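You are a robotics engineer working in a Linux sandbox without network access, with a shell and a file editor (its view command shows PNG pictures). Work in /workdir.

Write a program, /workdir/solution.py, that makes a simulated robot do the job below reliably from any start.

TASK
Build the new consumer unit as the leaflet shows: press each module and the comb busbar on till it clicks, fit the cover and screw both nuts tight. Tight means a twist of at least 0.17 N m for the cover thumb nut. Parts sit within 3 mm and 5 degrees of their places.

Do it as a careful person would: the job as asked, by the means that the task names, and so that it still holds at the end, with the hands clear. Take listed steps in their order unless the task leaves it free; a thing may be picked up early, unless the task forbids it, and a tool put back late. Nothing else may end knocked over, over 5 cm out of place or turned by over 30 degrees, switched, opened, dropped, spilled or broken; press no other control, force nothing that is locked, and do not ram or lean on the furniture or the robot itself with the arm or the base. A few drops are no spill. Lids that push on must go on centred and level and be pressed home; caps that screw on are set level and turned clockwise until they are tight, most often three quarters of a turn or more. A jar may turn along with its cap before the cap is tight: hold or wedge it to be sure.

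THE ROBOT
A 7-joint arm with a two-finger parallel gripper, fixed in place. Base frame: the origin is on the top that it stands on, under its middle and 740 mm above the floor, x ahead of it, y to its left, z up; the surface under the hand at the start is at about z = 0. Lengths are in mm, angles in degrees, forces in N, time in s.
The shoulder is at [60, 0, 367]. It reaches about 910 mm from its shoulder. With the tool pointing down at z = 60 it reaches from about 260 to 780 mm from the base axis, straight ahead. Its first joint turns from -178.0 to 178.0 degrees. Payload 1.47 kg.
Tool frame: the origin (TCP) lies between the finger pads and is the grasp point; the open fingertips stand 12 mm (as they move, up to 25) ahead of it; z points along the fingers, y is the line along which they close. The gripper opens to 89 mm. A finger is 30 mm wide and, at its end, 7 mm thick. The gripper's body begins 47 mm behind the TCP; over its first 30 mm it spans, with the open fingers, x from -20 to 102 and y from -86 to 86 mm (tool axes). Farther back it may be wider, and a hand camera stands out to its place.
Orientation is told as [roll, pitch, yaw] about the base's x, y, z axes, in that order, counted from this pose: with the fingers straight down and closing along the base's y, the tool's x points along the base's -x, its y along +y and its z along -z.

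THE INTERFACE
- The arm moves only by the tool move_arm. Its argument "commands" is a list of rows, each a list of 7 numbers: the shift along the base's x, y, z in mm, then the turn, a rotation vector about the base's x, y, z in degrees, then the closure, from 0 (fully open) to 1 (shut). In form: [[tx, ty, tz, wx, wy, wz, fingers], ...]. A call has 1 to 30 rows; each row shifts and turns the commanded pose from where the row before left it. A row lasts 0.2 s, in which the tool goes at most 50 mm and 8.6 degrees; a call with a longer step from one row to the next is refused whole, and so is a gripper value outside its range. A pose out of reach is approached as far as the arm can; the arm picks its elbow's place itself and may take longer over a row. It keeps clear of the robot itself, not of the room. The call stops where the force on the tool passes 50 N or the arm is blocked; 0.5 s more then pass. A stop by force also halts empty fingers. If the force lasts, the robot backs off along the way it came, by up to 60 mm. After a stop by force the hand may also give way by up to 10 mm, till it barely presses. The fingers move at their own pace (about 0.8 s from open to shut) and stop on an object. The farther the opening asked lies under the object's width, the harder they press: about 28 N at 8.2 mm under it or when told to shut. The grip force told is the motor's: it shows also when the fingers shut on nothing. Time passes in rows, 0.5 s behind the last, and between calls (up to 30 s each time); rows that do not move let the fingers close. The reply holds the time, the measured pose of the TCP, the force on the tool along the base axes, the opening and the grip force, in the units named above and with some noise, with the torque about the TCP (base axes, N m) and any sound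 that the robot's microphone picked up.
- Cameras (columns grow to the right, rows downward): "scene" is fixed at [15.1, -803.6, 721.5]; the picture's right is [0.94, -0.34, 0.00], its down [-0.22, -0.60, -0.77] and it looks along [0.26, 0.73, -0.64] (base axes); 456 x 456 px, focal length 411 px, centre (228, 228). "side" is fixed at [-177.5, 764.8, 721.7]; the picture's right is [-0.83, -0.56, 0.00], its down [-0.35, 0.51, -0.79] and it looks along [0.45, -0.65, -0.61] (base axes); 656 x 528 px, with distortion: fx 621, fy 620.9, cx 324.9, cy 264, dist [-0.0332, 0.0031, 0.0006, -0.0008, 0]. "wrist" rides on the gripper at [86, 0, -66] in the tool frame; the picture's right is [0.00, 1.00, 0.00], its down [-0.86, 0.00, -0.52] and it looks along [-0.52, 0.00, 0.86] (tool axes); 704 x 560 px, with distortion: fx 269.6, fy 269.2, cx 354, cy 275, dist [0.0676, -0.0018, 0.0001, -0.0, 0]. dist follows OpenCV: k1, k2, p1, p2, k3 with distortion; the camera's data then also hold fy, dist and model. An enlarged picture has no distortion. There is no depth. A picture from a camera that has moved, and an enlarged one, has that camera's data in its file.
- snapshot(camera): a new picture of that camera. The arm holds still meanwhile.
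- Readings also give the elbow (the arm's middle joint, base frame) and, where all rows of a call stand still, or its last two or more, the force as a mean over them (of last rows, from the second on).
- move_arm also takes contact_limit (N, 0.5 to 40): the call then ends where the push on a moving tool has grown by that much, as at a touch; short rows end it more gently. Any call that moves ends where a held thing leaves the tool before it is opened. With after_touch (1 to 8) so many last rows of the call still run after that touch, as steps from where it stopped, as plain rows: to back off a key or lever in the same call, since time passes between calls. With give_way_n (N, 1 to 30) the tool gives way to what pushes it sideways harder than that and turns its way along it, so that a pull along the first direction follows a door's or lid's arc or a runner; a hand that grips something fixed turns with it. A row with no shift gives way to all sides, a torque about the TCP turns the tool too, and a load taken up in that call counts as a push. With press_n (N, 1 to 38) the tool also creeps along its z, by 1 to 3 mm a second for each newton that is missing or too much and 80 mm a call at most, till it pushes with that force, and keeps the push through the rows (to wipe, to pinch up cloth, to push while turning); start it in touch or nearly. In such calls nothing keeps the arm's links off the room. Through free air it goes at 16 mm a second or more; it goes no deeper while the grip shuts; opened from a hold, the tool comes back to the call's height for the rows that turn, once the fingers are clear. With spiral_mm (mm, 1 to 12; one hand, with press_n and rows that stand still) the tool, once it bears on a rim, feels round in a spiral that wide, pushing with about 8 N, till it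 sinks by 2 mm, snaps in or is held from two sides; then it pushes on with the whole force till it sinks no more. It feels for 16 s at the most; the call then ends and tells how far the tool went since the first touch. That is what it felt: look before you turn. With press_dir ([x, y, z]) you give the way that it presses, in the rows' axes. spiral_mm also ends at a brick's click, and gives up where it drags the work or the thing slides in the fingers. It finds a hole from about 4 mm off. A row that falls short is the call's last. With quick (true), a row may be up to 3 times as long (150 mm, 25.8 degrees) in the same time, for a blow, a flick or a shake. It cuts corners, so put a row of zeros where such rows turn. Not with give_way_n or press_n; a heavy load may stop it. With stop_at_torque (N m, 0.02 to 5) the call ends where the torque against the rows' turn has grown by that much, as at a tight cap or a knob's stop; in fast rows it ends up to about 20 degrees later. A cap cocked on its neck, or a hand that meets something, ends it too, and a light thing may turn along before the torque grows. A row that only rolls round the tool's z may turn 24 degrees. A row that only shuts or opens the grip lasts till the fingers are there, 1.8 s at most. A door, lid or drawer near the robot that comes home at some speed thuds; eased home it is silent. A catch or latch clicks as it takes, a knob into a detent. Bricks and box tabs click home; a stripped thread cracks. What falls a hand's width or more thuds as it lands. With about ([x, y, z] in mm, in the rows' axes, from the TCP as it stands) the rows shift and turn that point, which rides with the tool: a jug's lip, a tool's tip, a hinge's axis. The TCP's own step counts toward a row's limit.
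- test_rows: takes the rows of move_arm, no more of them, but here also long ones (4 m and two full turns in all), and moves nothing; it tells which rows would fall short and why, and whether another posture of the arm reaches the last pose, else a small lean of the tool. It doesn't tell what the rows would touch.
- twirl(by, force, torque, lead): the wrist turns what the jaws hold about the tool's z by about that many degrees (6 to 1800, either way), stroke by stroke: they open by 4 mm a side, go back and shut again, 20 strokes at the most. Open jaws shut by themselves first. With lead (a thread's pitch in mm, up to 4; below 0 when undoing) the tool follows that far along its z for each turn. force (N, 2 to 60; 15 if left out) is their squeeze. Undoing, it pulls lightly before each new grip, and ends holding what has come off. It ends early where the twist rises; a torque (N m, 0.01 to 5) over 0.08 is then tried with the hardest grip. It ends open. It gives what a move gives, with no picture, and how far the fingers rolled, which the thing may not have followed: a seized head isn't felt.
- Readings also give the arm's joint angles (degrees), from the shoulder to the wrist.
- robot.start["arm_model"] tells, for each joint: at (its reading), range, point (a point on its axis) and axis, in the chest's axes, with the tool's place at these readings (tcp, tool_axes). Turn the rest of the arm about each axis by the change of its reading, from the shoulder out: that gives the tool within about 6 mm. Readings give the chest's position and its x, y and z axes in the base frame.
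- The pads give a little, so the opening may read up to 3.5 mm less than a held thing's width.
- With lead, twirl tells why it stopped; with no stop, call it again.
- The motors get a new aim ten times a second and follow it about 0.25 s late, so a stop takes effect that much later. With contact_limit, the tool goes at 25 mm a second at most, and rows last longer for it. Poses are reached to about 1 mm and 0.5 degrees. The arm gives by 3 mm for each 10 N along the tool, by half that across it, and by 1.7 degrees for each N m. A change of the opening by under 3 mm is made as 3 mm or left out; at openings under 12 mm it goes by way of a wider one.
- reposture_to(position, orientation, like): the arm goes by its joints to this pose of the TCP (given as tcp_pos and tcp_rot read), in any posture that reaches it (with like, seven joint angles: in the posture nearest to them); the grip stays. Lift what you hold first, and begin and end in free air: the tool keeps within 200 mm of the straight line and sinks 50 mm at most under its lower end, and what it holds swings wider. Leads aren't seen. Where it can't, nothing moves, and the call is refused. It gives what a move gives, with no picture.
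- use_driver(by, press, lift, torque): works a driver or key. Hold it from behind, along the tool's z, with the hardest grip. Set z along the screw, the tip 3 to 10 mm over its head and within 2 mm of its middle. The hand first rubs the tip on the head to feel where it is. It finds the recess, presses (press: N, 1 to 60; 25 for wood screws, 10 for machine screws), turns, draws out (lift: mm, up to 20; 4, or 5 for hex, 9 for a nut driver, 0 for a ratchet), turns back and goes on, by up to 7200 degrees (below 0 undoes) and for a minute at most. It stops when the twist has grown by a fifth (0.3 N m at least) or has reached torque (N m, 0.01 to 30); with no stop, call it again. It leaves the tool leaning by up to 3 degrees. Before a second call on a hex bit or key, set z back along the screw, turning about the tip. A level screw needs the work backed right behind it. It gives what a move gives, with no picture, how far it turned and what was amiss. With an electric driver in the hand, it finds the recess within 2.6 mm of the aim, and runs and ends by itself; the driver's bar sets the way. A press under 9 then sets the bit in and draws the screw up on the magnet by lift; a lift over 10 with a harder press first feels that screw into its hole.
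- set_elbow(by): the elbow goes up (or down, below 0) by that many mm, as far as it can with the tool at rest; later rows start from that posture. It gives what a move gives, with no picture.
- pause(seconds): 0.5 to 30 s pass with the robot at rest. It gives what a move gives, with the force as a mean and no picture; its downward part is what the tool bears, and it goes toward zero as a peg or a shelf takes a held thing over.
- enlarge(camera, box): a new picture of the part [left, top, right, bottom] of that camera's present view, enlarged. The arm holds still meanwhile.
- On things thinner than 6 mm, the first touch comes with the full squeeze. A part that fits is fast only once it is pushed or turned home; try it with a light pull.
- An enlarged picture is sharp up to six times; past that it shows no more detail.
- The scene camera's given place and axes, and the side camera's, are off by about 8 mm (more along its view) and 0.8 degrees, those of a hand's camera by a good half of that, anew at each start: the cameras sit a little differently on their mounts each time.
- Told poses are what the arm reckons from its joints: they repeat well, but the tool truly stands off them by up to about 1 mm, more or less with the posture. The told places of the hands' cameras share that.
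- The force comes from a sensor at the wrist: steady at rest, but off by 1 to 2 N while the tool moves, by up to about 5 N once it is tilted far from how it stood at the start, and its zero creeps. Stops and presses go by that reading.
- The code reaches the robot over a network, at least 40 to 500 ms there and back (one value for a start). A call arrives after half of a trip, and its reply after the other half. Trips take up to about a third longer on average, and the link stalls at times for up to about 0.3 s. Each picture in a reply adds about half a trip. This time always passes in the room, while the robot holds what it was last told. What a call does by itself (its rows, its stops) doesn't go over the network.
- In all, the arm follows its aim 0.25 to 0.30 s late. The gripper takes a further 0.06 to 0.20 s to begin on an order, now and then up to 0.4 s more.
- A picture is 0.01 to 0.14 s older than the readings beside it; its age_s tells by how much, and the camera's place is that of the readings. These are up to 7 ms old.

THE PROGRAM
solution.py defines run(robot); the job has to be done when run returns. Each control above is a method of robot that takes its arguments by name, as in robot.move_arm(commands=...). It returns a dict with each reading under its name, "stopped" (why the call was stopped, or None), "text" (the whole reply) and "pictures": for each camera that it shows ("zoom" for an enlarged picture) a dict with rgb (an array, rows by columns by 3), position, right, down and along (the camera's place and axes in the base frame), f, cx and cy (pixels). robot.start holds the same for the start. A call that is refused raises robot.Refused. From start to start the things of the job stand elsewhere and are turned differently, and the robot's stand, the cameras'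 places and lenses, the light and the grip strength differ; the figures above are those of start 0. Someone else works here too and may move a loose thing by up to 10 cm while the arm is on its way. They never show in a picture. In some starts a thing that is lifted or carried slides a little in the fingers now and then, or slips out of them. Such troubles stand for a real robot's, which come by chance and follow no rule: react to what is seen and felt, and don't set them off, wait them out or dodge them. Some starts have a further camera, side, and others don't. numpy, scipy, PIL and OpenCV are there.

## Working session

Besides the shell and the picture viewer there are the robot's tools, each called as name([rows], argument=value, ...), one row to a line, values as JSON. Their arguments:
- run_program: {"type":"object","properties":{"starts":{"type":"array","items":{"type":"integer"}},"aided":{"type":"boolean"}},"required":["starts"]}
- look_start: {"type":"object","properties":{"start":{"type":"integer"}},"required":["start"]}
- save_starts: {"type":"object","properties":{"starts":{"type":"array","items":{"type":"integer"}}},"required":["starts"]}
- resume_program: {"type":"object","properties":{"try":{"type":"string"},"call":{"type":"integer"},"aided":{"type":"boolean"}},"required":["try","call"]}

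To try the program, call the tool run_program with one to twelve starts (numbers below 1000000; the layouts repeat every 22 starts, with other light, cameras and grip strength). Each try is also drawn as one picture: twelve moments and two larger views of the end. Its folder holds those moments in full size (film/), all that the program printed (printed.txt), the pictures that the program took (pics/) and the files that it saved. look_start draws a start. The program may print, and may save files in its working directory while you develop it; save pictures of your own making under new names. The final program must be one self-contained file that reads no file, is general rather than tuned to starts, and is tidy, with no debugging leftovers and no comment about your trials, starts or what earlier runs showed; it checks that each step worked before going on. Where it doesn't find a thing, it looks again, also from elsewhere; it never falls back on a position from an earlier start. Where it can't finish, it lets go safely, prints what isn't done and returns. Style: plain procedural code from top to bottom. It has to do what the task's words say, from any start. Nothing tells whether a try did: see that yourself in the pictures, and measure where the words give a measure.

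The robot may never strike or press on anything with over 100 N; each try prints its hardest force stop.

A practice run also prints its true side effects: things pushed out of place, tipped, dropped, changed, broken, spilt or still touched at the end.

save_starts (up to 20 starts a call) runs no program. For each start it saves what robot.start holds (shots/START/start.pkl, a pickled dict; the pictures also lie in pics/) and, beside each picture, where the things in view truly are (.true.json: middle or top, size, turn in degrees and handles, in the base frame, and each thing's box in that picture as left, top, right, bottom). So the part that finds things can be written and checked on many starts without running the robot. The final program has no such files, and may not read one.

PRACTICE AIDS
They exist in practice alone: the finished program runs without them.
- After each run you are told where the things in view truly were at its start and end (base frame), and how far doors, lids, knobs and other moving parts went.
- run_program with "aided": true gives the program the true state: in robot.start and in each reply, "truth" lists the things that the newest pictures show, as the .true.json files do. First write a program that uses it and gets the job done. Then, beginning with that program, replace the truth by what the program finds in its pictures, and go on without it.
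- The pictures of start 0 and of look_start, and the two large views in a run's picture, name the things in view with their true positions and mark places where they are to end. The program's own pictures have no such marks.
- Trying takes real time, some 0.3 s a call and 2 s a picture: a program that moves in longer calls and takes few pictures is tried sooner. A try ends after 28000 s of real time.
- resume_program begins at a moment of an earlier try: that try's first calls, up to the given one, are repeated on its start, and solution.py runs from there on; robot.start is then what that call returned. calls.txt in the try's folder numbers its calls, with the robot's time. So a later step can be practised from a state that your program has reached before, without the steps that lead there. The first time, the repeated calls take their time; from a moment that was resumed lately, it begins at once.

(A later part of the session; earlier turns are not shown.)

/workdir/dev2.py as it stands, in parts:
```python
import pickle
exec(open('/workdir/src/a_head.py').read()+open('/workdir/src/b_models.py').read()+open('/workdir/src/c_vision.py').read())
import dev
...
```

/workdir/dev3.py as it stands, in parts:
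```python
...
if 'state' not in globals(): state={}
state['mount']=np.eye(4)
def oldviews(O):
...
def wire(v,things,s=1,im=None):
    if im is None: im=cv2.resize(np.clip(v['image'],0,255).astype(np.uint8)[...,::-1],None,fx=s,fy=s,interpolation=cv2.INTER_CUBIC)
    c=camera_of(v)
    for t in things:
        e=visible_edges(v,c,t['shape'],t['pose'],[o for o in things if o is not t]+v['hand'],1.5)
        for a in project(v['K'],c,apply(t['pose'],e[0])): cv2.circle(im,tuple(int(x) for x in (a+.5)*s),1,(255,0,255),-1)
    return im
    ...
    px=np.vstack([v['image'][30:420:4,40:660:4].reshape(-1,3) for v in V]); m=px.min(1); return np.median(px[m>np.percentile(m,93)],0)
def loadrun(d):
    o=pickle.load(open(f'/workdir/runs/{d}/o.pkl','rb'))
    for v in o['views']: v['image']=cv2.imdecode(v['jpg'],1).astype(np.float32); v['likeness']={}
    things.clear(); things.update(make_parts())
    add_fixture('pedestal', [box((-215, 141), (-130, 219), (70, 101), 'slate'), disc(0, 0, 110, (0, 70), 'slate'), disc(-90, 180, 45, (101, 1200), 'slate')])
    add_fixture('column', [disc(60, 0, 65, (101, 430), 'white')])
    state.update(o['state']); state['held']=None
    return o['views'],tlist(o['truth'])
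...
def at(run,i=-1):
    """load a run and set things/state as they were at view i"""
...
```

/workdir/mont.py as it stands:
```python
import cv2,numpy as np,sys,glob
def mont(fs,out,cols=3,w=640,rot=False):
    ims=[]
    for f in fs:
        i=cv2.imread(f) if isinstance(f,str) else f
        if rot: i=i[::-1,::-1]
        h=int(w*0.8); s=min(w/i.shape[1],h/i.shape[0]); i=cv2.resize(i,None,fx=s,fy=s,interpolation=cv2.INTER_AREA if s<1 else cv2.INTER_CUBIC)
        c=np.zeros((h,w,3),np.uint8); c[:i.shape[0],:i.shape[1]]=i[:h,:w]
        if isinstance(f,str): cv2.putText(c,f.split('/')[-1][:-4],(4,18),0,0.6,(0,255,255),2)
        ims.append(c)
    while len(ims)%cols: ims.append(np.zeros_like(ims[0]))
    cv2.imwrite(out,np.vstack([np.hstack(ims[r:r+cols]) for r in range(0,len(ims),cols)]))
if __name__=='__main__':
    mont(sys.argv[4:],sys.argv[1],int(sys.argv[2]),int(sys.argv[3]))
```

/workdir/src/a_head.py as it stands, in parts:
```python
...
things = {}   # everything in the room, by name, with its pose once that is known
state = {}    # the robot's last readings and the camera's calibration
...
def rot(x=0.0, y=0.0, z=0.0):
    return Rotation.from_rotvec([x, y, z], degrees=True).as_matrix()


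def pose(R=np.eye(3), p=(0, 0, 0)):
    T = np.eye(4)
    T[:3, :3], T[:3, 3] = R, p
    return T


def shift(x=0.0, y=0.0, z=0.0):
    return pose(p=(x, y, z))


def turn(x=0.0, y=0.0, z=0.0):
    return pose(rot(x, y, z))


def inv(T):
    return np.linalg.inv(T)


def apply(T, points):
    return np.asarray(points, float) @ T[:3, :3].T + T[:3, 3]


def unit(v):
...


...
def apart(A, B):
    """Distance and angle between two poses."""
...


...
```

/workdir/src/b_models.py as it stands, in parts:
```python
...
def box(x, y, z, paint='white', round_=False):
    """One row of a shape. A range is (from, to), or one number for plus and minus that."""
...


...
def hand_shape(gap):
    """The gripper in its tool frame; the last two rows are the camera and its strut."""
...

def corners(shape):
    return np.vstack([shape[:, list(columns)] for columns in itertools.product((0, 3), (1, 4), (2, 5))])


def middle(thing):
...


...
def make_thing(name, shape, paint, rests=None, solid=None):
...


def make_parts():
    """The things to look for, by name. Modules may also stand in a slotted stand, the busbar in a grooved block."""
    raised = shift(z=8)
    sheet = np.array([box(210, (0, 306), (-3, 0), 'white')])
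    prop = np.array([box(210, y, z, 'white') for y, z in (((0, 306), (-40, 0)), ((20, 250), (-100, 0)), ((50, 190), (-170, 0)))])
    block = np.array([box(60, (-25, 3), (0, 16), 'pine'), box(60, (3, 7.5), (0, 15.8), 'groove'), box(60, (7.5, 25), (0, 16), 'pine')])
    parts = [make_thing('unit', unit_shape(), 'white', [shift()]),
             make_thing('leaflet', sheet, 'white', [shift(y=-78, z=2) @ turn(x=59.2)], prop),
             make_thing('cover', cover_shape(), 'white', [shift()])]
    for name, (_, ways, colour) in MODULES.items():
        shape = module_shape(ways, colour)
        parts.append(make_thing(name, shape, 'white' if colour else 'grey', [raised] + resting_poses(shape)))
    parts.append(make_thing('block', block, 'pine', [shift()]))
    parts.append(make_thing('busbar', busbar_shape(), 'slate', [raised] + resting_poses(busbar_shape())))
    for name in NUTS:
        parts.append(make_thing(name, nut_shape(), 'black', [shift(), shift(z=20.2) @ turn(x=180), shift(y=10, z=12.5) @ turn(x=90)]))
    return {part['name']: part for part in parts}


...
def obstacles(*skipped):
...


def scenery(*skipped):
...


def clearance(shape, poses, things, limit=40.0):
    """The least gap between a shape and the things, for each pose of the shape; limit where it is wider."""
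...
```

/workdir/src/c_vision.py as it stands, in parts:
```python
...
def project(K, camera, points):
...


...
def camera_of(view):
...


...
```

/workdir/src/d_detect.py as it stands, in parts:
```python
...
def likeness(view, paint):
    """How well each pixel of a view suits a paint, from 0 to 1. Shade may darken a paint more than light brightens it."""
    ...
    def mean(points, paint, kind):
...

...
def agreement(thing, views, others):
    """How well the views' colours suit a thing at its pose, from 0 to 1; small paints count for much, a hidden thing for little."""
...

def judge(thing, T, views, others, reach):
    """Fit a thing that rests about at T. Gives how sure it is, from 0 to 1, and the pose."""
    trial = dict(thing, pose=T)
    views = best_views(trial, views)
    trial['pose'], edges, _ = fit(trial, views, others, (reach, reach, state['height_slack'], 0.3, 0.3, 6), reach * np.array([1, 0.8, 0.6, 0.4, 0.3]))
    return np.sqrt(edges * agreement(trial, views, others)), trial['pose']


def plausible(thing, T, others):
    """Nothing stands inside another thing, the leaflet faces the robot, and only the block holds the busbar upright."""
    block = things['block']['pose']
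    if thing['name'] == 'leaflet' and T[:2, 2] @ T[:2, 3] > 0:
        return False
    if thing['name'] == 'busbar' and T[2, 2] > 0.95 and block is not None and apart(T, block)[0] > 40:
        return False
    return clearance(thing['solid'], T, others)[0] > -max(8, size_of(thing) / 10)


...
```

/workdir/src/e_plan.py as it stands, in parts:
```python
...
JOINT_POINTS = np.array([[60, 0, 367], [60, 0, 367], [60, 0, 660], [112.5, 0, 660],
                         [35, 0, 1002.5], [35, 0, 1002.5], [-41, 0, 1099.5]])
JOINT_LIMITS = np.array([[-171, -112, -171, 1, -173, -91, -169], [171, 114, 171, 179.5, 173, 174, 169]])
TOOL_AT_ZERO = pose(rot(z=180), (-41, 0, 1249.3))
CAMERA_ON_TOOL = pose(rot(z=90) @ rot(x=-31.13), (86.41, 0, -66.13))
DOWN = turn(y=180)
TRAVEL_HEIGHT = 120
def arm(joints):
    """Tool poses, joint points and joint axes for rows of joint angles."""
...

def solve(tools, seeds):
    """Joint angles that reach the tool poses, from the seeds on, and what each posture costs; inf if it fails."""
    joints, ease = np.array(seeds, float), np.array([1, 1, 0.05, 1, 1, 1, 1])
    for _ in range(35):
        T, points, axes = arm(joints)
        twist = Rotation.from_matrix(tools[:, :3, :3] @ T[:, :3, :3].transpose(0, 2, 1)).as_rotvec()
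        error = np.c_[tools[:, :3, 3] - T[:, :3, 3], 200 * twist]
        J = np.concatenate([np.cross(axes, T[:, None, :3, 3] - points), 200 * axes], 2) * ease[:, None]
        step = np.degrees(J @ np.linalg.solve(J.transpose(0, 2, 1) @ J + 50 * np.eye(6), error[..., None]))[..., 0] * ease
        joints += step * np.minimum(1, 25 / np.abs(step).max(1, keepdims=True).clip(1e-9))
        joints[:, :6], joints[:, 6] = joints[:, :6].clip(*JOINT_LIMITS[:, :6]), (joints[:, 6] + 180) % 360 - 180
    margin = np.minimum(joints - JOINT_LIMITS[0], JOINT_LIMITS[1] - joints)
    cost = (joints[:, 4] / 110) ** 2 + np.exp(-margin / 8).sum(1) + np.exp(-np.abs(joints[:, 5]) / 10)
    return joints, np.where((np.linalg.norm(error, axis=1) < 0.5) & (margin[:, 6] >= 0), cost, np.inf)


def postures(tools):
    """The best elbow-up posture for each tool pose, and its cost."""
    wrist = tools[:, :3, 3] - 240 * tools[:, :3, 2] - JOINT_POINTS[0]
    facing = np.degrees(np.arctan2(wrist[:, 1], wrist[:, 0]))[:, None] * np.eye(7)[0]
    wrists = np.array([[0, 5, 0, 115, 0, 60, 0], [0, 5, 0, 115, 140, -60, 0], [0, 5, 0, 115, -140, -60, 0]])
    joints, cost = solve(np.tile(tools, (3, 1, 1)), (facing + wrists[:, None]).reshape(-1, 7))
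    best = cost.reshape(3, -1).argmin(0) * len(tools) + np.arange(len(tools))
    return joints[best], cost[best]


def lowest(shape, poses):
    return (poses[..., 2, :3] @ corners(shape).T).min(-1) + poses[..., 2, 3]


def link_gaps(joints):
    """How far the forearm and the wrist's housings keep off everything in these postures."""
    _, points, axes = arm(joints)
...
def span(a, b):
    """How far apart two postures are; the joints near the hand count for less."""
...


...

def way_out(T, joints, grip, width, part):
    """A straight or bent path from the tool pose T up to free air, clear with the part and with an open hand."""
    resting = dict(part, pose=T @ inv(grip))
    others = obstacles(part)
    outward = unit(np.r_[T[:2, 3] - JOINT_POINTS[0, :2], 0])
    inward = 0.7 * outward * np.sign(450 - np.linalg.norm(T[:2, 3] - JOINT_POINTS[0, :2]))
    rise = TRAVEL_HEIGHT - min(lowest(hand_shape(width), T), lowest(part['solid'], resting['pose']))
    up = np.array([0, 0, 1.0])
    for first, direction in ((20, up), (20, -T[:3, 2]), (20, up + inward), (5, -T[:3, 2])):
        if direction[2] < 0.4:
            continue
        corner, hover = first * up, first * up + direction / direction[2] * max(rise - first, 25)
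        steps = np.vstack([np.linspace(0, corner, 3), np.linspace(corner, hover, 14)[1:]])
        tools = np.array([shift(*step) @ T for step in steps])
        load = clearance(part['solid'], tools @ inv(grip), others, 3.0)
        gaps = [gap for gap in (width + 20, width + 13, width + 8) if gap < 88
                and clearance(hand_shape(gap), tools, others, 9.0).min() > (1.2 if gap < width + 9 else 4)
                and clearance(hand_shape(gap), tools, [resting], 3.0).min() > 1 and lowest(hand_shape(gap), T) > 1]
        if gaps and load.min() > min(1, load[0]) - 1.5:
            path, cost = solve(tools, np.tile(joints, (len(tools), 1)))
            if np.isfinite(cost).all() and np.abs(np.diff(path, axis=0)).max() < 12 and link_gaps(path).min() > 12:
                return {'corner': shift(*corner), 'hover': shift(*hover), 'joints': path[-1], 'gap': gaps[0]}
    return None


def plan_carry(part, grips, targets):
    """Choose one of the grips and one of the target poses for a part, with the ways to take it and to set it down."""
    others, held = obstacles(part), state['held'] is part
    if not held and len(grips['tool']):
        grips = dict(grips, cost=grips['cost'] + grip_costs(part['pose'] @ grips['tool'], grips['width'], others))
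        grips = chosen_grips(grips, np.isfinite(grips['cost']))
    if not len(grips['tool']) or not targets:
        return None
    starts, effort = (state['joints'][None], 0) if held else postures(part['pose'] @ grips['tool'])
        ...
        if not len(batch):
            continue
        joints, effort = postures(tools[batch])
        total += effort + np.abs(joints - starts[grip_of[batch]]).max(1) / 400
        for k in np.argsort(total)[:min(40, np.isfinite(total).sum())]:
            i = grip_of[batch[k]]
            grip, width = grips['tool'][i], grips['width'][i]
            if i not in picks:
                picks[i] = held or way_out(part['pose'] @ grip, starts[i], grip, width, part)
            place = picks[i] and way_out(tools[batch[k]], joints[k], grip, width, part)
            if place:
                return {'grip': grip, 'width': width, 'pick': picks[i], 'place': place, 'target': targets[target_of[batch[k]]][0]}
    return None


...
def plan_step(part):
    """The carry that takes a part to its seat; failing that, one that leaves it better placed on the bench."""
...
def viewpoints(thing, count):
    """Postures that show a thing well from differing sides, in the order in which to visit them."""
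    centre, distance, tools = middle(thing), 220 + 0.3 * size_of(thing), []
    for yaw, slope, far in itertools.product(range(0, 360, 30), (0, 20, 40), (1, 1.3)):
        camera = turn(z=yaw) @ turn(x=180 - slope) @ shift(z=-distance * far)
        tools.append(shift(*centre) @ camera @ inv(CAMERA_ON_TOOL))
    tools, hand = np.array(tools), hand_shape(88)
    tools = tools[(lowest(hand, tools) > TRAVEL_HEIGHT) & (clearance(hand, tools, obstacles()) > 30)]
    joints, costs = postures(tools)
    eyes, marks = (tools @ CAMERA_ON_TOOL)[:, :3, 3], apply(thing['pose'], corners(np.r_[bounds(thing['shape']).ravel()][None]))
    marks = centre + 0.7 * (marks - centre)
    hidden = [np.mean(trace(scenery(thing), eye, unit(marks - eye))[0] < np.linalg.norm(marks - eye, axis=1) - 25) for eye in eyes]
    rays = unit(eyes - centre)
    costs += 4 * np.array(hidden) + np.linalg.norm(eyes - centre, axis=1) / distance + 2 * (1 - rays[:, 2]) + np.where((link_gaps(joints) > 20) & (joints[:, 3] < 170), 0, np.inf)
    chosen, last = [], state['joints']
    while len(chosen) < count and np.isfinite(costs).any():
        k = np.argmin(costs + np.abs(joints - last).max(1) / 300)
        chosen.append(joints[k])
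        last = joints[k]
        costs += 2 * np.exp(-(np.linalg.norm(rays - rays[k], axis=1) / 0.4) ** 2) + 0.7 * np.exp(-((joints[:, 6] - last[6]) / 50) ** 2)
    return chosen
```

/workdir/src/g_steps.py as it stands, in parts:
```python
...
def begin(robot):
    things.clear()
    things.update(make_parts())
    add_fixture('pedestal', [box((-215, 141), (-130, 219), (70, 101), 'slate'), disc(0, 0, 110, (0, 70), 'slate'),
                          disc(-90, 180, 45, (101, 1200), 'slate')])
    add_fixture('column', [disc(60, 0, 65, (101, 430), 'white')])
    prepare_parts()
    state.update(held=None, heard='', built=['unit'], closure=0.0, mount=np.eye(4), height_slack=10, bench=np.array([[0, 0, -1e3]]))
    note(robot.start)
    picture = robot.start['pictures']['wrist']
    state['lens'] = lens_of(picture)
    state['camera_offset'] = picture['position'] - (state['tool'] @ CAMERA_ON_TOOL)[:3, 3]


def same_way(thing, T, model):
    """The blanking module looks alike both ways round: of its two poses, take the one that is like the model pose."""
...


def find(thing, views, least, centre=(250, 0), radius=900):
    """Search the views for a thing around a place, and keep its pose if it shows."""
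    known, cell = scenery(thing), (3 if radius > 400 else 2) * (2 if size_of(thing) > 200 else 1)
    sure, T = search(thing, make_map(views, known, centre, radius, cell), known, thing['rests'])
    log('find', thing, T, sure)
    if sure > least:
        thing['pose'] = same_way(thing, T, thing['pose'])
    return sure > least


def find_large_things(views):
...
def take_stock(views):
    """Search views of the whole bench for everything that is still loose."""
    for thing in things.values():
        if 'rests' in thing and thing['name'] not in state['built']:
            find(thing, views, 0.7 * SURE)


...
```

```bash
cd /workdir && cat > t1.py <<'E'
from dev3 import *
V,t=at('020_start102',19)
for j3 in (30,45,60):
  for j5 in (150,-150):
    print(j3,j5)
    for x,z in ((260,60),(260,110),(260,160),(260,220),(230,110),(230,220)):
        T=shift(x,22,z)@turn(z=90)@DOWN
        seed=np.array([[6-j3,10,j3,150,j5,-40,0]])
        j,c=solve(T[None],seed); print('   ',x,z,j[0].round(),c.round(2))
E
python3 t1.py
```

```text
30 150
    260 60 [ -8.  17.  30. 158. 129. -11. -19.] [1.79]
    260 110 [-20.   8.  30. 153. 169. -20. -70.] [3.14]
    260 160 [-25.  -3.  30. 152. 173. -31. -88.] [inf]
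    260 220 [-28. -14.  29. 148. 173. -45. -97.] [inf]
    230 110 [-21.   3.  30. 159. 173. -18. -76.] [inf]
    230 220 [ -30.  -22.   29.  153.  173.  -47. -103.] [inf]
30 -150
    260 60 [ -10.   20.   28.  148. -173.  -16.  -41.] [inf]
    260 110 [ -20.    8.   29.  152. -173.  -21.  -70.] [inf]
    260 160 [ -25.   -4.   30.  153. -173.  -31.  -88.] [inf]
    260 220 [ -30.  -15.   30.  150. -169.  -44.  -98.] [3.02]
    230 110 [ -21.    3.   30.  159. -173.  -19.  -76.] [inf]
    230 220 [ -32.  -23.   30.  156. -164.  -45. -106.] [2.62]
45 150
    260 60 [-20.  17.  45. 163. 108. -13.   5.] [1.38]
    260 110 [-33.   9.  45. 154. 162. -21. -61.] [2.61]
    260 160 [-41.  -4.  45. 152. 173. -31. -91.] [inf]
    260 220 [ -46.  -18.   44.  147.  173.  -47. -105.] [inf]
    230 110 [-34.   4.  45. 159. 172. -19. -72.] [3.59]
    230 220 [ -50.  -27.   43.  151.  173.  -52. -115.] [inf]
45 -150
    260 60 [ -22.   23.   43.  146. -173.  -23.  -30.] [inf]
    260 110 [ -32.   10.   44.  151. -173.  -23.  -62.] [inf]
    260 160 [ -41.   -5.   45.  153. -173.  -31.  -92.] [inf]
    260 220 [ -49.  -20.   45.  151. -160.  -45. -110.] [2.36]
    230 110 [ -34.    4.   45.  158. -173.  -19.  -72.] [inf]
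    230 220 [ -55.  -32.   45.  158. -151.  -50. -125.] [2.03]
60 150
    260 60 [-36.  23.  60. 166.  96. -20.  16.] [1.08]
    260 110 [-45.  11.  60. 155. 153. -22. -50.] [2.2]
    260 160 [-57.  -6.  59. 151. 173. -32. -95.] [inf]
    260 220 [ -65.  -25.   56.  144.  173.  -53. -117.] [inf]
    230 110 [-48.   5.  60. 159. 168. -19. -66.] [3.06]
    230 220 [ -68.  -37.   53.  147.  173.  -62. -128.] [inf]
60 -150
    260 60 [ -34.   29.   58.  142. -173.  -32.  -25.] [inf]
    260 110 [ -43.   13.   58.  150. -173.  -26.  -52.] [inf]
    260 160 [ -59.   -7.   60.  153. -168.  -31.  -99.] [2.97]
    260 220 [ -75.  -38.   59.  154. -139.  -55. -138.] [1.7]
    230 110 [ -47.    5.   59.  158. -173.  -20.  -66.] [inf]
    230 220 [ -87.  -66.   59.  164. -126.  -75. -163.] [2.06]
```

```bash
cd /workdir && cat > t1.py <<'E'
from dev3 import *
V,t=at('020_start101',28)
J=np.array([[11.5,1,10.6,172,82.2,-28.2,-13.7],[10.6,6.1,10.1,174.2,69.1,-31.3,-0.2],[8.4,11.2,9.5,174.8,58.9,-34,8.5],[-16.5,20.2,30.5,173.6,55.4,-43.9,7.5],[-16.7,27.1,28.2,172.4,50.6,-49.3,10.2],[-16.1,33.5,25.9,170.6,47.5,-54.2,11.9],[-27.7,44.8,33.6,167.3,47.5,-64.6,5.5],[-30.6,50.7,33.7,165.2,45.2,-68.4,3.5]])
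T,p,a=arm(J)
for k in range(len(J)): print(p[k,4].round(),p[k,6].round(),T[k,:3,3].round(), np.linalg.norm(p[k,4,:2]-[60,0]).round())
j,c=solve(T,np.tile(J[0],(len(J),1)));T,p,a=arm(j)
for k in range(len(J)): print(j[k].round(),p[k,4].round(),p[k,6].round(),T[k,:3,3].round(), np.linalg.norm(p[k,4,:2]-[60,0]).round(), link_gaps(j[k:k+1]))
E
python3 t1.py
```

```text
[223.  66. 329.] [285. -29. 281.] [335. -84. 151.] 176.0
[209.  57. 310.] [285. -29. 265.] [335. -85. 135.] 159.0
[202.  48. 296.] [286. -29. 249.] [335. -84. 119.] 150.0
[201.  47. 281.] [285. -31. 233.] [334. -85. 103.] 149.0
[199.  44. 265.] [285. -30. 217.] [335. -84.  87.] 146.0
[199.  44. 248.] [286. -29. 201.] [336. -84.  72.] 145.0
[204.  52. 231.] [285. -29. 184.] [335. -84.  55.] 153.0
[206.  52. 217.] [285. -30. 170.] [335. -84.  39.] 155.0
[ 12.   1.  11. 172.  82. -28. -14.] [223.  66. 329.] [285. -29. 281.] [335. -84. 151.] 176.0 [40.]
[ 10.   6.  11. 174.  69. -31.  -0.] [209.  57. 310.] [285. -29. 265.] [335. -85. 135.] 159.0 [40.]
[  7.  11.  11. 175.  59. -34.   8.] [202.  48. 296.] [286. -29. 249.] [335. -84. 119.] 150.0 [40.]
[  4.  17.  11. 175.  50. -39.  15.] [195.  39. 282.] [285. -31. 233.] [334. -85. 103.] 141.0 [40.]
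[  2.  23.  11. 174.  45. -43.  19.] [192.  35. 266.] [285. -30. 217.] [335. -84.  87.] 137.0 [40.]
[  1.  30.  11. 172.  42. -48.  21.] [192.  34. 250.] [286. -29. 201.] [336. -84.  72.] 136.0 [40.]
[ -1.  36.  11. 170.  40. -52.  23.] [190.  33. 233.] [285. -29. 184.] [335. -84.  55.] 134.0 [40.]
[ -2.  41.  11. 169.  37. -55.  24.] [190.  31. 220.] [285. -30. 170.] [335. -84.  39.] 134.0 [40.]
```

```bash
cd /workdir && cat > leaf.py <<'E'
import sys
from dev3 import *
ims=[]
for d in sys.argv[1:]:
  for f in sorted(glob.glob(f'runs/{d}*')):
    V,t=at(os.path.basename(f),16)
    L=things['leaflet']; best=None
    for v in V:
        state['mount']=v['mount']; c=camera_of(v)
        P=apply(L['pose'],[[-210,306,0],[210,306,0],[210,0,0],[-210,0,0]]); uv=project(v['K'],c,P)
        depth=((P-c[:3,3])@c[:3,2]).min()
        inside=((uv>-30)&(uv<(730,590))).all(1).mean(); a=cv2.contourArea(np.clip(uv,0,(704,560)).astype(np.float32))
        if depth>50 and (best is None or inside**3*a>best[0]): best=(inside**3*a,v,uv)
    H=cv2.getPerspectiveTransform(best[2].astype(np.float32),np.float32([[0,0],[420,0],[420,306],[0,306]]))
    im=cv2.warpPerspective(np.clip(best[1]['image']*1.15,0,255).astype(np.uint8)[...,::-1],H,(420,306),flags=cv2.INTER_CUBIC)
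    cv2.putText(im,f[-3:],(4,18),0,0.6,(0,0,255),2); ims.append(im)
mont(ims,'v/a.png',4,420)
E
python3 leaf.py 019 020
```

```text
(no output)
```

View /workdir/v/a.png

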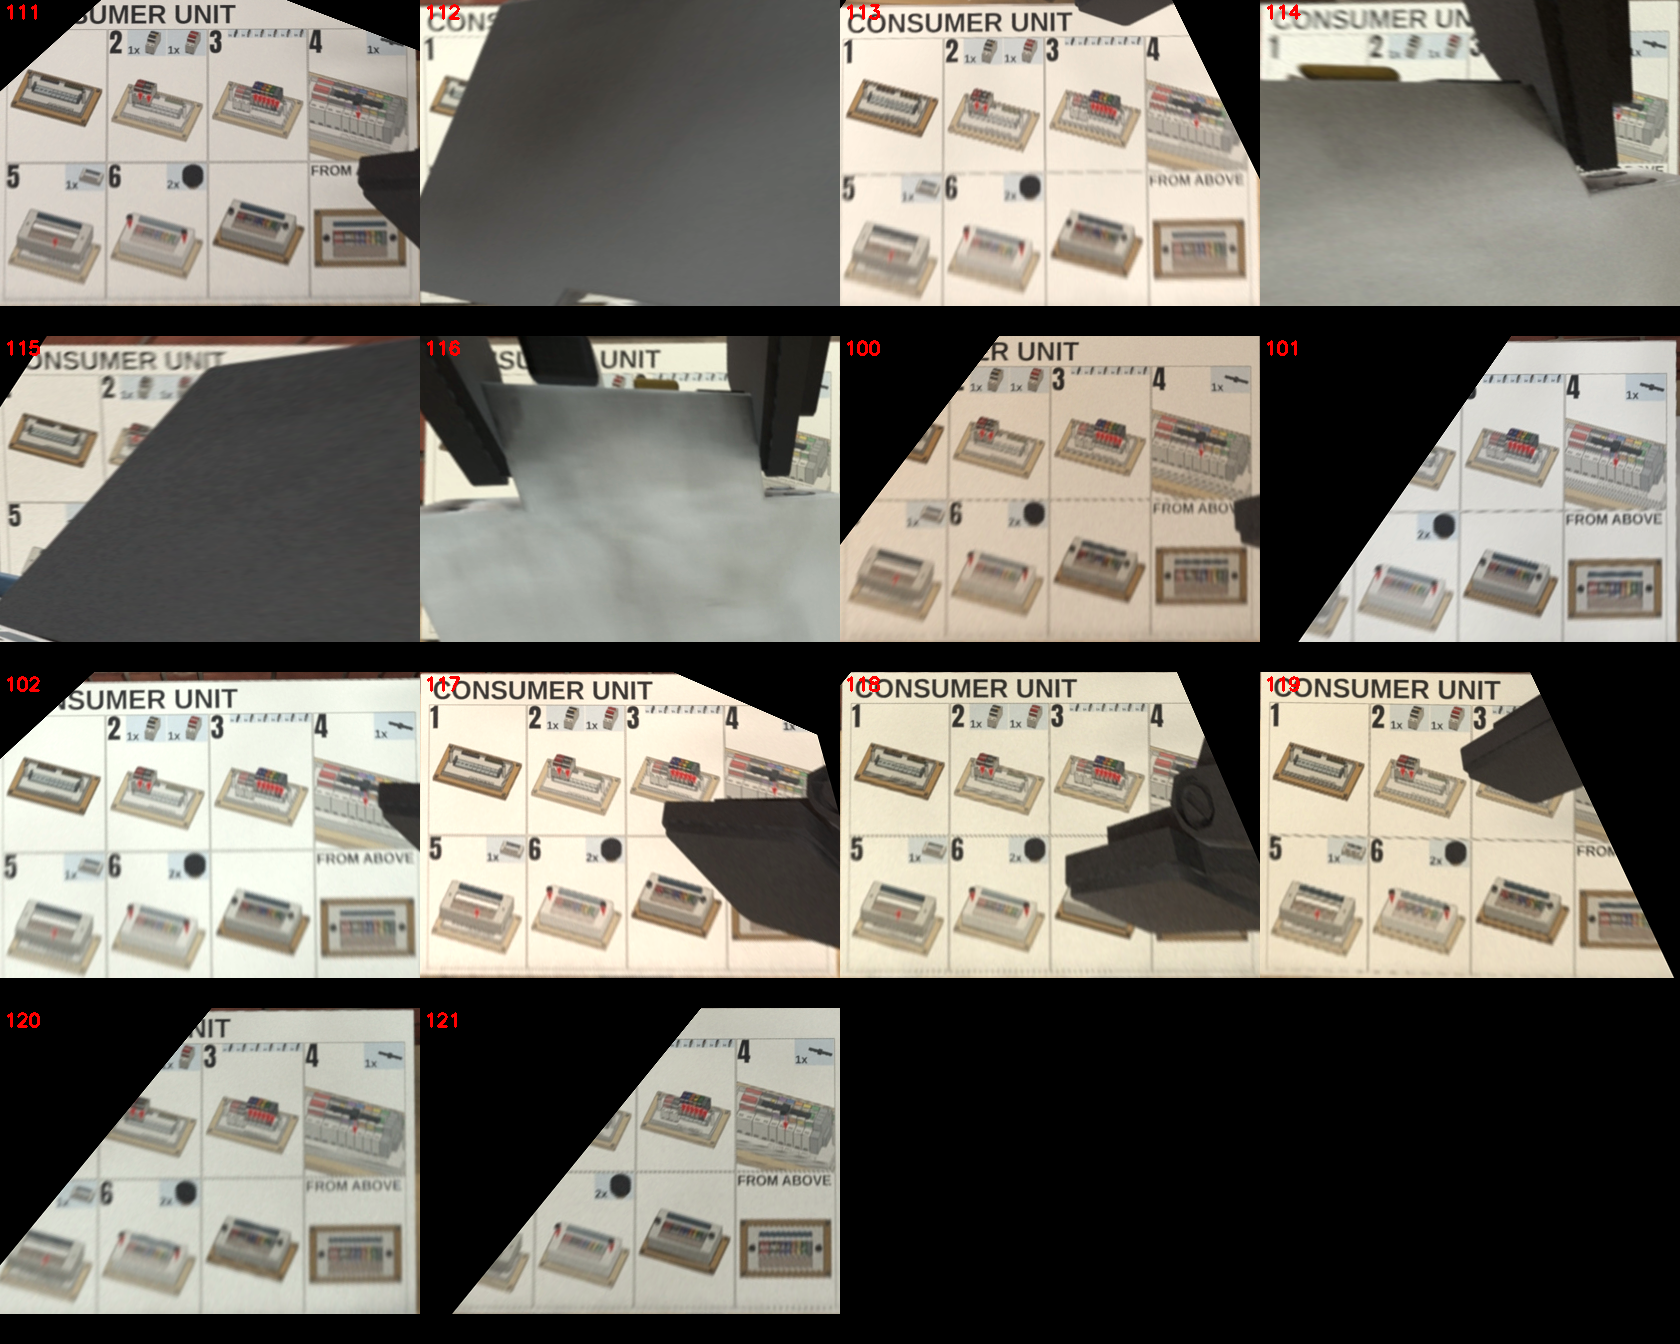

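```bash
cd /workdir && cp -r src old/src_020
python3 - <<'E'
import re
def sub(f,a,b,n=1):
    s=open(f).read(); assert s.count(a)>=1,(f,a); open(f,'w').write(s.replace(a,b) if n==0 else s.replace(a,b,n))
f='src/e_plan.py'
s=open(f).read()
a=s.index('def solve('); b=s.index('def lowest(')
s=s[:a]+'''def solve(tools, seeds):
    """Joint angles that reach the tool poses, and what each posture costs; inf if it fails. The elbow leans aside as in the seeds."""
    joints, ease = np.array(seeds, float), np.ones((len(seeds), 7))
    lean = np.sin(np.radians(joints[:, 1:3])).prod(1)
    ease[:, 2] = 0.05 + 4 * np.abs(lean)
    for _ in range(35):
        T, points, axes = arm(joints)
        sin, cos = np.sin(np.radians(joints[:, 1:3])), np.cos(np.radians(joints[:, 1:3]))
        twist = Rotation.from_matrix(tools[:, :3, :3] @ T[:, :3, :3].transpose(0, 2, 1)).as_rotvec()
        error = np.c_[tools[:, :3, 3] - T[:, :3, 3], 200 * twist, 100 * (lean - sin.prod(1))]
        leaning = np.pad(100 * cos * sin[:, ::-1], ((0, 0), (1, 4)))[..., None]
        J = np.concatenate([np.cross(axes, T[:, None, :3, 3] - points), 200 * axes, leaning], 2) * ease[..., None]
        step = np.degrees(J @ np.linalg.solve(J.transpose(0, 2, 1) @ J + 50 * np.eye(7), error[..., None]))[..., 0] * ease
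        joints += step * np.minimum(1, 25 / np.abs(step).max(1, keepdims=True).clip(1e-9))
        joints[:, :6], joints[:, 6] = joints[:, :6].clip(*JOINT_LIMITS[:, :6]), (joints[:, 6] + 180) % 360 - 180
    off_column = np.linalg.norm(points[:, 4, :2] - JOINT_POINTS[0, :2], axis=1) - 150
    margin = np.c_[np.minimum(joints - JOINT_LIMITS[0], JOINT_LIMITS[1] - joints), off_column / 2].clip(-1)
    cost = (joints[:, 4] / 110) ** 2 + np.exp(-margin / 8).sum(1) + np.exp(-np.abs(joints[:, 5]) / 10) + 4 * np.abs(lean)
    return joints, np.where((np.linalg.norm(error[:, :6], axis=1) < 0.5) & (margin.min(1) >= 0), cost, np.inf)


def postures(tools):
    """The best elbow-up posture for each tool pose, and its cost. Postures that have led to trouble cost more."""
    wrist = tools[:, :3, 3] - 240 * tools[:, :3, 2] - JOINT_POINTS[0]
    facing = np.degrees(np.arctan2(wrist[:, 1], wrist[:, 0]))[:, None] * np.eye(7)[0]
    joints, cost = solve(np.tile(tools, (len(SEEDS), 1, 1)), (facing + SEEDS[:, None]).reshape(-1, 7))
    cost += sum(0.8 * np.exp(-(span(joints, posture) / 20) ** 2) for posture in state['shunned'])
    best = cost.reshape(len(SEEDS), -1).argmin(0) * len(tools) + np.arange(len(tools))
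    return joints[best], cost[best]


'''+s[b:]
s=s.replace('''TOOL_AT_ZERO =''','''# The wrist as usual, flipped either way, and flipped with the elbow aside, which reaches nearest to the robot.
SEEDS = np.array([[0, 5, 0, 115, 0, 60, 0], [0, 5, 0, 115, 140, -60, 0], [0, 5, 0, 115, -140, -60, 0],
                  [-60, 17, 65, 150, 145, -35, 0], [60, 17, -65, 150, -145, -35, 0]])
TOOL_AT_ZERO =''')
a=s.index('def way_out('); b=s.index('def plan_carry(')
s=s[:a]+'''def ways_out(T, joints, grip, width, part):
    """Paths from the tool pose T up to free air: a bare one for the open hand, with its gap, and a laden one."""
    resting, others = dict(part, pose=T @ inv(grip)), obstacles(part)
    outward = np.r_[T[:2, 3] - JOINT_POINTS[0, :2], 0]
    up, back = np.array([0, 0, 1.0]), -T[:3, 2]
    easy = up + 0.7 * unit(outward) * np.sign(450 - np.linalg.norm(outward))
    bends = [(20 * up, up), (20 * up, back), (20 * up, easy), (5 * up, back)]
    bends += [(rot(z=yaw) @ (25, 0, 8), easy) for yaw in range(0, 360, 45)]
    rise = TRAVEL_HEIGHT - min(lowest(hand_shape(width), T), lowest(part['solid'], resting['pose']))
    ways = {'posture': joints}
    for corner, direction in bends:
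        if direction[2] < 0.4 or (corner[:2].any() and 'bare' not in ways):
            continue
        hover = corner + direction / direction[2] * max(rise - corner[2], 25)
        tools = np.array([shift(*step) @ T for step in np.vstack([np.linspace(0, corner, 3), np.linspace(corner, hover, 14)[1:]])])
        load = clearance(part['solid'], tools @ inv(grip), others, 3.0)
        laden = 'laden' not in ways and load.min() > min(1, load[0]) - 1.5 and clearance(hand_shape(width), tools, others, 3.0).min() > 1.2
        gaps = [gap for gap in (width + 20, width + 13, width + 8) if 'bare' not in ways and gap < 88
                and clearance(hand_shape(gap), tools, others, 9.0).min() > (1.2 if gap < width + 9 else 4)
                and clearance(hand_shape(gap), tools, [resting], 3.0).min() > 1 and lowest(hand_shape(gap), T) > 1]
        if gaps or laden:
            path, cost = solve(tools, np.tile(joints, (len(tools), 1)))
            if np.isfinite(cost).all() and np.abs(np.diff(path, axis=0)).max() < 15 and link_gaps(path).min() > 12:
                way = {'corner': shift(*corner), 'hover': shift(*hover), 'joints': path[-1]}
                ways.update({'bare': way, 'gap': gaps[0]} if gaps else {}, **{'laden': way} if laden else {})
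        if 'bare' in ways and 'laden' in ways:
            return ways
    return None


'''+s[b:]
s=s.replace('or way_out(','or ways_out(').replace('and way_out(','and ways_out(')
s=s.replace('''    costs += 4 * np.array(hidden) + np.linalg.norm(eyes - centre, axis=1) / distance + 2 * (1 - rays[:, 2]) + np.where((link_gaps(joints) > 20) & (joints[:, 3] < 170), 0, np.inf)
''','''    costs += 4 * np.array(hidden) + np.linalg.norm(eyes - centre, axis=1) / distance + 2 * (1 - rays[:, 2])
    costs[(link_gaps(joints) < 20) | (joints[:, 3] > 170)] = np.inf
''')
open(f,'w').write(s)
sub('src/g_steps.py',"heard='', built=['unit'], closure=0.0, mount","heard='', built=['unit'], shunned=[], closure=0.0,\n                 mount")
sub('dev3.py',"state['mount']=np.eye(4)","state['mount']=np.eye(4); state['shunned']=[]")
E
cat > t1.py <<'E'
from dev3 import *
def show(p):
    print(p['final'],p['width'],p['grip'][:3,3],p['grip'][:3,2],p['target'][:3,3])
    for k in ('pick','place'):
        w=p[k]; print('  ',k,w['gap'],w['posture'].round(),[(w[x]['corner'][:3,3].round(),w[x]['hover'][:3,3].round(),w[x]['joints'].round()) for x in ('bare','laden')])
for run,i,n in (('020_start102',19,'isolator'),('020_start121',-1,'earth leakage breaker'),('020_start101',28,'earth leakage breaker')):
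    V,t=at(run,i); t0=time.time(); show(plan_step(things[n])); print(time.time()-t0)
E
python3 t1.py
```

```text
True 45.0 [ 0.    0.   72.19] [ 0.  0. -1.] [259.62  22.05  29.14]
   pick 65.0 [ 86.  24.   0. 135.  -0.  21. -34.] [(array([ 0.,  0., 20.]), array([  0.,   0., 119.]), array([ 86.,   6.,   0., 134.,  -0.,  40., -34.])), (array([ 0.,  0., 20.]), array([  0.,   0., 119.]), array([ 86.,   6.,   0., 134.,  -0.,  40., -34.]))]
   place 65.0 [-51.  16.  71. 158. 136. -22. -29.] [(array([ 0.,  0., 20.]), array([ 0.,  0., 91.]), array([-107.,   19.,  124.,  153.,  156.,  -40.,  -52.])), (array([ 0.,  0., 20.]), array([ 0.,  0., 91.]), array([-107.,   19.,  124.,  153.,  156.,  -40.,  -52.]))]
0.10422611236572266
False 45.9 [17.29 46.93 22.95] [-0.97 -0.26  0.  ] [ 237.96 -238.61   17.8 ]
   pick 65.9 [-53.  14.   0. 170.  40.  12.  -8.] [(array([ 0.,  0., 20.]), array([  0.,   0., 120.]), array([-63., -29.,  -0., 174.,   7.,  49.,  16.])), (array([25.,  0.,  8.]), array([ 67., -66., 120.]), array([-57.,  -8.,  -0., 157.,  10.,  45.,  20.]))]
   place 65.9 [-51.  26.   0. 139.   5.  29.   4.] [(array([ 0.,  0., 20.]), array([  0.,   0., 120.]), array([-52.,   6.,  -0., 140.,   3.,  49.,   6.])), (array([ 0.,  0., 20.]), array([  0.,   0., 120.]), array([-52.,   6.,  -0., 140.,   3.,  49.,   6.]))]
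0.3264482021331787
False 45.0 [13.05  0.   68.7 ] [-0.97  0.   -0.26] [ 450.09 -159.95    0.  ]
   pick 65.0 [ -23.   23.   -0.  150. -134.    9.  -21.] [(array([ 0.,  0., 20.]), array([  0.,   0., 120.]), array([ -20.,  -17.,   -0.,  173.,  -34.,   12., -119.])), (array([ 0.,  0., 20.]), array([  0.,   0., 120.]), array([ -20.,  -17.,   -0.,  173.,  -34.,   12., -119.]))]
   place 65.0 [ -38.   82.    0.   48.   26.  122. -160.] [(array([ 0.,  0., 20.]), array([  0.,   0., 120.]), array([ -38.,   63.,    0.,   61.,   27.,  126., -158.])), (array([ 0.,  0., 20.]), array([  0.,   0., 120.]), array([ -38.,   63.,    0.,   61.,   27.,  126., -158.]))]
0.1719820499420166
```

```bash
cd /workdir && python3 - <<'E'
def sub(f,a,b,n=1):
    s=open(f).read(); assert s.count(a)>=1,(f,a); open(f,'w').write(s.replace(a,b) if n==0 else s.replace(a,b,n))
sub('src/e_plan.py',"if np.isfinite(cost).all() and np.abs(np.diff(path, axis=0)).max() < 15 and link_gaps(path).min() > 12:",
 "smooth = np.abs(np.diff(path, axis=0)).max() < 15 and np.ptp(path[:, 4]) < 60\n            if np.isfinite(cost).all() and smooth and link_gaps(path).min() > 12:")
sub('src/b_models.py',"def corners(shape):","def shifted(shape, offset):\n    return shape + np.r_[offset, offset, 0, 0]\n\n\ndef corners(shape):")
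sub('src/b_models.py',"block = np.array([box(60, (-25, 3), (0, 16), 'pine'), box(60, (3, 7.5), (0, 15.8), 'groove'), box(60, (7.5, 25), (0, 16), 'pine')])",
 "block = np.array([box(60, y, (0, z), paint) for y, z, paint in (((-30.2, -2.2), 16, 'pine'), (2.2, 15.8, 'groove'), ((2.2, 19.8), 16, 'pine'))])")
sub('src/b_models.py',"parts.append(make_thing('block', block, 'pine', [shift()]))","parts.append(dict(make_thing('block', block, 'pine', [shift(y=5.2)]), opaque=False))")
sub('src/d_detect.py','''def judge(thing, T, views, others, reach):
    """Fit a thing that rests about at T. Gives how sure it is, from 0 to 1, and the pose."""
    trial = dict(thing, pose=T)
''','''def in_block(thing, T):
    """The busbar stands upright on the bench only in its grooved block."""
    return thing['name'] == 'busbar' and T[2, 2] > 0.95 and T[2, 3] < 40


def judge(thing, T, views, others, reach):
    """Fit a thing that rests about at T. Gives how sure it is, from 0 to 1, and the pose."""
    trial = dict(thing, pose=T)
    if in_block(thing, T):
        trial['shape'] = np.vstack([thing['shape'], shifted(things['block']['shape'], (0, 0, -8))])
''')
sub('src/d_detect.py','''    """Nothing stands inside another thing, the leaflet faces the robot, and only the block holds the busbar upright."""
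    block = things['block']['pose']
    if thing['name'] == 'leaflet' and T[:2, 2] @ T[:2, 3] > 0:
        return False
    if thing['name'] == 'busbar' and T[2, 2] > 0.95 and block is not None and apart(T, block)[0] > 40:
        return False
    return clearance(thing['solid'], T, others)[0]''','''    """Nothing stands inside another thing, the block not even in a stand, and the leaflet faces the robot."""
    if thing['name'] == 'leaflet' and T[:2, 2] @ T[:2, 3] > 0:
        return False
    return clearance(thing['solid'], T, obstacles(thing) if thing['name'] == 'block' else others)[0]''')
sub('src/g_steps.py','''        thing['pose'] = same_way(thing, T, thing['pose'])
''','''        thing['pose'] = same_way(thing, T, thing['pose'])
        if in_block(thing, T):
            things['block']['pose'] = T @ shift(z=-8)
''')
sub('src/g_steps.py',"if 'rests' in thing and thing['name'] not in state['built']:","if 'rests' in thing and thing['name'] not in state['built'] + ['block']:")
E
cat > t1.py <<'E'
from dev3 import *
from multiprocessing import Pool
import io,contextlib
def one(f):
    V,t=at(f,14); o=io.StringIO()
    with contextlib.redirect_stdout(o):
        for n in ('block','busbar'): things[n]['pose']=None
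        S=[v for v in V[:8]]
        find(things['busbar'],S,0.29)
        b=things['block']['pose']; things['block']['pose']=None
        if b is None: find(things['block'],S,0.29)
        cl=[v for v in V if v['tag']=='busbar'][:4]
        k=[i for i,v in enumerate(V) if v['tag']=='busbar']
        if k:
            P=things['busbar']['pose']; V,t=at(f,k[0]); things['busbar']['pose']=P; things['block']['pose']=None
            find(things['busbar'],V[k[0]:k[0]+2],0.29,middle(things['busbar']),200)
    return f[-3:]+' '+str([(a,x['centre'],x['yaw']) for a,x in t if a in('busbar','block')])+'\n'+o.getvalue()
fs=[os.path.basename(f) for f in sorted(glob.glob('runs/019*')+glob.glob('runs/020*'))]
print(''.join(Pool(7).map(one,fs)))
E
nproc; python3 t1.py
```

```text
2
Still running in the background as job /tmp/bash_jobs.1000/c2954d0a85b0 (pid 5548).
```

```bash
cd /workdir; J=/tmp/bash_jobs.1000/c2954d0a85b0; cat $J/rc $J/stdout; tail -5 $J/stderr; ps aux --sort=-%cpu | head -12 | cut -c1-150; free -m
```

```text
2
USER       PID %CPU %MEM    VSZ   RSS TTY      STAT START   TIME COMMAND
root        51  4.0  0.0      0     0 ?        S    Dec29  12:35 [kswapd0]
root         1  0.3  0.3  65412 13512 ?        S<Ll Dec29   1:13 /process_api --firecracker-init --addr 0.0.0.0:2024 --max-ws-buffer-size 32768 --bloc
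root      5595  0.2  0.0      0     0 ?        I    01:46   0:00 [kdamond.0]
root      5578  0.2  0.0      0     0 ?        I    01:38   0:01 [kworker/0:1-mm_percpu_wq]
root      5119  0.0  0.0      0     0 ?        I    01:05   0:02 [kworker/1:0-mm_percpu_wq]
root      5118  0.0  0.0      0     0 ?        I    01:05   0:02 [kworker/0:2-cgroup_pidlist_destroy]
               total        used        free      shared  buff/cache   available
Mem:            3984        1358        2696          13         108        2626
Swap:              0           0           0cat: /tmp/bash_jobs.1000/c2954d0a85b0/rc: No such file or directory
```

```bash
cd /workdir; kill -- -$(cat /tmp/bash_jobs.1000/c2954d0a85b0/pid); sleep 1
python3 - <<'E'
s=open('dev3.py').read()
s=s.replace("""    for v in o['views']: v['image']=cv2.imdecode(v['jpg'],1).astype(np.float32); v['likeness']={}
""","""    o['views']=[Lazy(v,likeness={}) for v in o['views']]
""").replace("def loadrun(d):","""class Lazy(dict):
    def __missing__(self,k):
        if k!='image': raise KeyError(k)
        self[k]=cv2.imdecode(self['jpg'],1).astype(np.float32); return self[k]
def loadrun(d):""").replace("state.update(o['state']); state['held']=None","state.update(o['state']); state['held']=None; state['shunned']=[]")
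open('dev3.py','w').write(s)
s=open('t1.py').read()
s=s.replace("print(''.join(Pool(7).map(one,fs)))","for f in fs: print(one(f),end='',flush=True)")
open('t1.py','w').write(s)
E
timeout 550 python3 t1.py
```

```text
111 [('busbar', [448.0, -362.0, 8.0], 79.0), ('block', [370.0, -400.0, 8.0], -90.0)]
find busbar [ 448.7 -361.6    7.6] yaw 79 up [0.  0.5 0.9] 0.61
find block [ 370.9 -399.6    7.7] yaw -90 up [0. 0. 1.] 0.74
find busbar [ 448.3 -361.5    7.2] yaw 79 up [0.  0.5 0.9] 0.71
112 [('busbar', [415.0, -334.0, 8.0], -115.0), ('block', [370.0, -300.0, 8.0], -90.0)]
find busbar [ 417.9 -334.2    7.3] yaw -115 up [-0.   0.5  0.9] 0.48
find block [ 371.3 -299.8    7.9] yaw -90 up [0. 0. 1.] 0.71
find busbar [ 415.  -333.7    7.3] yaw -114 up [0.  0.5 0.9] 0.68
113 [('busbar', [409.0, -110.0, 8.0], -91.0), ('block', [369.0, -150.0, 8.0], -89.0)]
find busbar [ 423.3 -109.     6.5] yaw 88 up [0.  0.5 0.9] 0.33
find block [ 368.8 -148.6    8.4] yaw -89 up [-0. -0.  1.] 0.66
find busbar [414.2  68.   10.6] yaw -123 up [ 0.  1. -0.] 0.08
114 [('busbar', [447.0, -282.0, 8.0], -67.0), ('block', [370.0, -300.0, 8.0], -90.0)]
find busbar [ 447.8 -281.1    4.3] yaw -65 up [-0.   0.5  0.9] 0.48
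find block [ 370.6 -299.4    7.9] yaw -90 up [0. 0. 1.] 0.73
find busbar [ 447.6 -281.5    7.9] yaw -66 up [0.  0.5 0.9] 0.74
115 [('busbar', [225.0, -432.0, 8.0], 48.0), ('block', [85.0, -438.0, 8.0], -135.0)]
find busbar [ 225.8 -431.8    6.7] yaw 49 up [0.  0.5 0.9] 0.52
find block [  85.2 -438.     7. ] yaw -135 up [-0.  0.  1.] 0.7
find busbar [ 225.4 -433.4   10.7] yaw 49 up [-0.   0.5  0.9] 0.56
116 [('busbar', [291.0, -743.0, 8.0], 2.0), ('block', [370.0, -450.0, 8.0], -90.0)]
find busbar [ 292.4 -743.1    7.1] yaw 2 up [0.  0.5 0.9] 0.59
find block [ 370.8 -449.5    7.7] yaw -90 up [0. 0. 1.] 0.68
find busbar [ 290.6 -743.1    7.4] yaw 2 up [0.  0.5 0.9] 0.72
100 [('busbar', [406.0, -82.0, 19.0], -93.0), ('block', [406.0, -82.0, 8.0], -93.0)]
find busbar [407.6 -83.2  19.2] yaw -93 up [-0. -0.  1.] 0.6
find busbar [407.4 -83.1  19.1] yaw -93 up [-0.  0.  1.] 0.62
101 [('busbar', [257.0, -202.0, 8.0], 95.0), ('block', [370.0, 50.0, 8.0], -90.0)]
find busbar [ 257.5 -202.4    7.6] yaw 95 up [0.  0.5 0.9] 0.58
find block [369.2  49.6   8. ] yaw -90 up [-0. -0.  1.] 0.73
find busbar [ 256.4 -202.4    7.7] yaw 95 up [-0.   0.5  0.9] 0.79
102 [('busbar', [350.0, -300.0, 19.0], -92.0), ('block', [350.0, -300.0, 8.0], -92.0)]
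find busbar [ 350.9 -299.3   19.2] yaw -92 up [-0. -0.  1.] 0.62
117 [('busbar', [261.0, -372.0, 8.0], 126.0), ('block', [370.0, -400.0, 8.0], -90.0)]
find busbar [ 255.6 -372.2   10.8] yaw -54 up [-0.  -1.  -0.2] 0.43
find block [ 370.8 -399.5    8. ] yaw -90 up [-0. -0.  1.] 0.72
find busbar [ 261.1 -372.4    7.6] yaw 126 up [0.  0.5 0.9] 0.75
118 [('busbar', [92.0, -471.0, 19.0], -128.0), ('block', [92.0, -471.0, 8.0], -128.0)]
find busbar [  92.8 -470.5   19.1] yaw -128 up [-0.  0.  1.] 0.64
find busbar [  92.5 -470.6   19.1] yaw -128 up [-0.  0.  1.] 0.77
119 [('busbar', [541.0, -363.0, 8.0], -13.0), ('block', [370.0, -250.0, 8.0], -90.0)]
find busbar [ 543.  -362.4    7.7] yaw -13 up [0.  0.5 0.9] 0.64
find block [ 371.7 -248.2    8. ] yaw -90 up [0. 0. 1.] 0.68
find busbar [ 539.9 -363.4    7.6] yaw -13 up [0.  0.5 0.9] 0.81
120 [('busbar', [245.0, -386.0, 8.0], -133.0), ('block', [155.0, -368.0, 8.0], -135.0)]
find busbar [ 244.6 -386.7    7.6] yaw -130 up [-0.   0.5  0.9] 0.4
find block [ 155.6 -367.2    7.8] yaw -135 up [ 0. -0.  1.] 0.72
find busbar [ 245.3 -386.2    7.6] yaw -132 up [-0.   0.5  0.9] 0.68
121 [('busbar', [395.0, -78.0, 8.0], 34.0), ('block', [370.0, 50.0, 8.0], -90.0)]
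find busbar [393.5 -77.9   7.7] yaw 34 up [-0.   0.5  0.9] 0.6
find block [346.1  49.8   8. ] yaw 90 up [0. 0. 1.] 0.53
```

```bash
cd /workdir; cat > t1.py <<'E'
from dev3 import *
V,t=at('019_start113',14)
k=[i for i,v in enumerate(V) if v['tag']=='busbar']
V,t=at('019_start113',k[0]); b=things['busbar']; P=V[k[3]]['poses']['busbar']
print(k[:6], [(o['name'],o['pose'][:3,3].round()) for o in scenery(b)])
S=V[k[0]:k[0]+2]
ims=[cv2.resize(wire(v,[dict(b,pose=P)]),(528,420)) for v in V[k[0]:k[0]+3]]+[cv2.resize(cv2.cvtColor((255*likeness(v,b['paint'])).astype(np.uint8),8),(528,420)) for v in V[k[0]:k[0]+3]]
cv2.imwrite('v/a.png',np.vstack([np.hstack(ims[:3]),np.hstack(ims[3:])]))
print(judge(b,P,S,scenery(b),6), agreement(dict(b,pose=P),S,scenery(b)))
E
python3 t1.py
```

```text
[91, 92, 93, 94, 95, 96] [('unit', array([310., 100.,   0.])), ('leaflet', array([450., -15.,   1.])), ('cover', array([516., 391.,   1.])), ('isolator', array([310., 172.,  29.])), ('earth leakage breaker', array([310., 136.,  29.])), ('purple breaker', array([310., 109.,  29.])), ('blue breaker', array([310.,  91.,  30.])), ('orange breaker', array([310.,  73.,  30.])), ('yellow breaker', array([310.,  56.,  30.])), ('green breaker', array([310.,  37.,  29.])), ('blanking module', array([311.,  19.,  30.])), ('left nut', array([ 423., -320.,    1.])), ('right nut', array([ 442., -263.,    1.])), ('pedestal', array([0., 0., 0.])), ('column', array([0., 0., 0.]))]Traceback (most recent call last):
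    m, n = a.shape[-2:]
    ^^^^
ValueError: not enough values to unpack (expected 2, got 0)

During handling of the above exception, another exception occurred:

Traceback (most recent call last):
  File "/workdir/t1.py", line 7, in <module>
    ims=[cv2.resize(wire(v,[dict(b,pose=P)]),(528,420)) for v in V[k[0]:k[0]+3]]+[cv2.resize(cv2.cvtColor((255*likeness(v,b['paint'])).astype(np.uint8),8),(528,420)) for v in V[k[0]:k[0]+3]]
                    ~~~~^^^^^^^^^^^^^^^^^^^^
  File "/workdir/dev3.py", line 24, in wire
    e=visible_edges(v,c,t['shape'],t['pose'],[o for o in things if o is not t]+v['hand'],1.5)
  File "all", line 338, in visible_edges
  File "all", line 40, in inv
    if k!='image': raise KeyError(k)
       ^^^^^^^^^^^^^^^^
numpy.linalg.LinAlgError: 0-dimensional array given. Array must be at least two-dimensional
```

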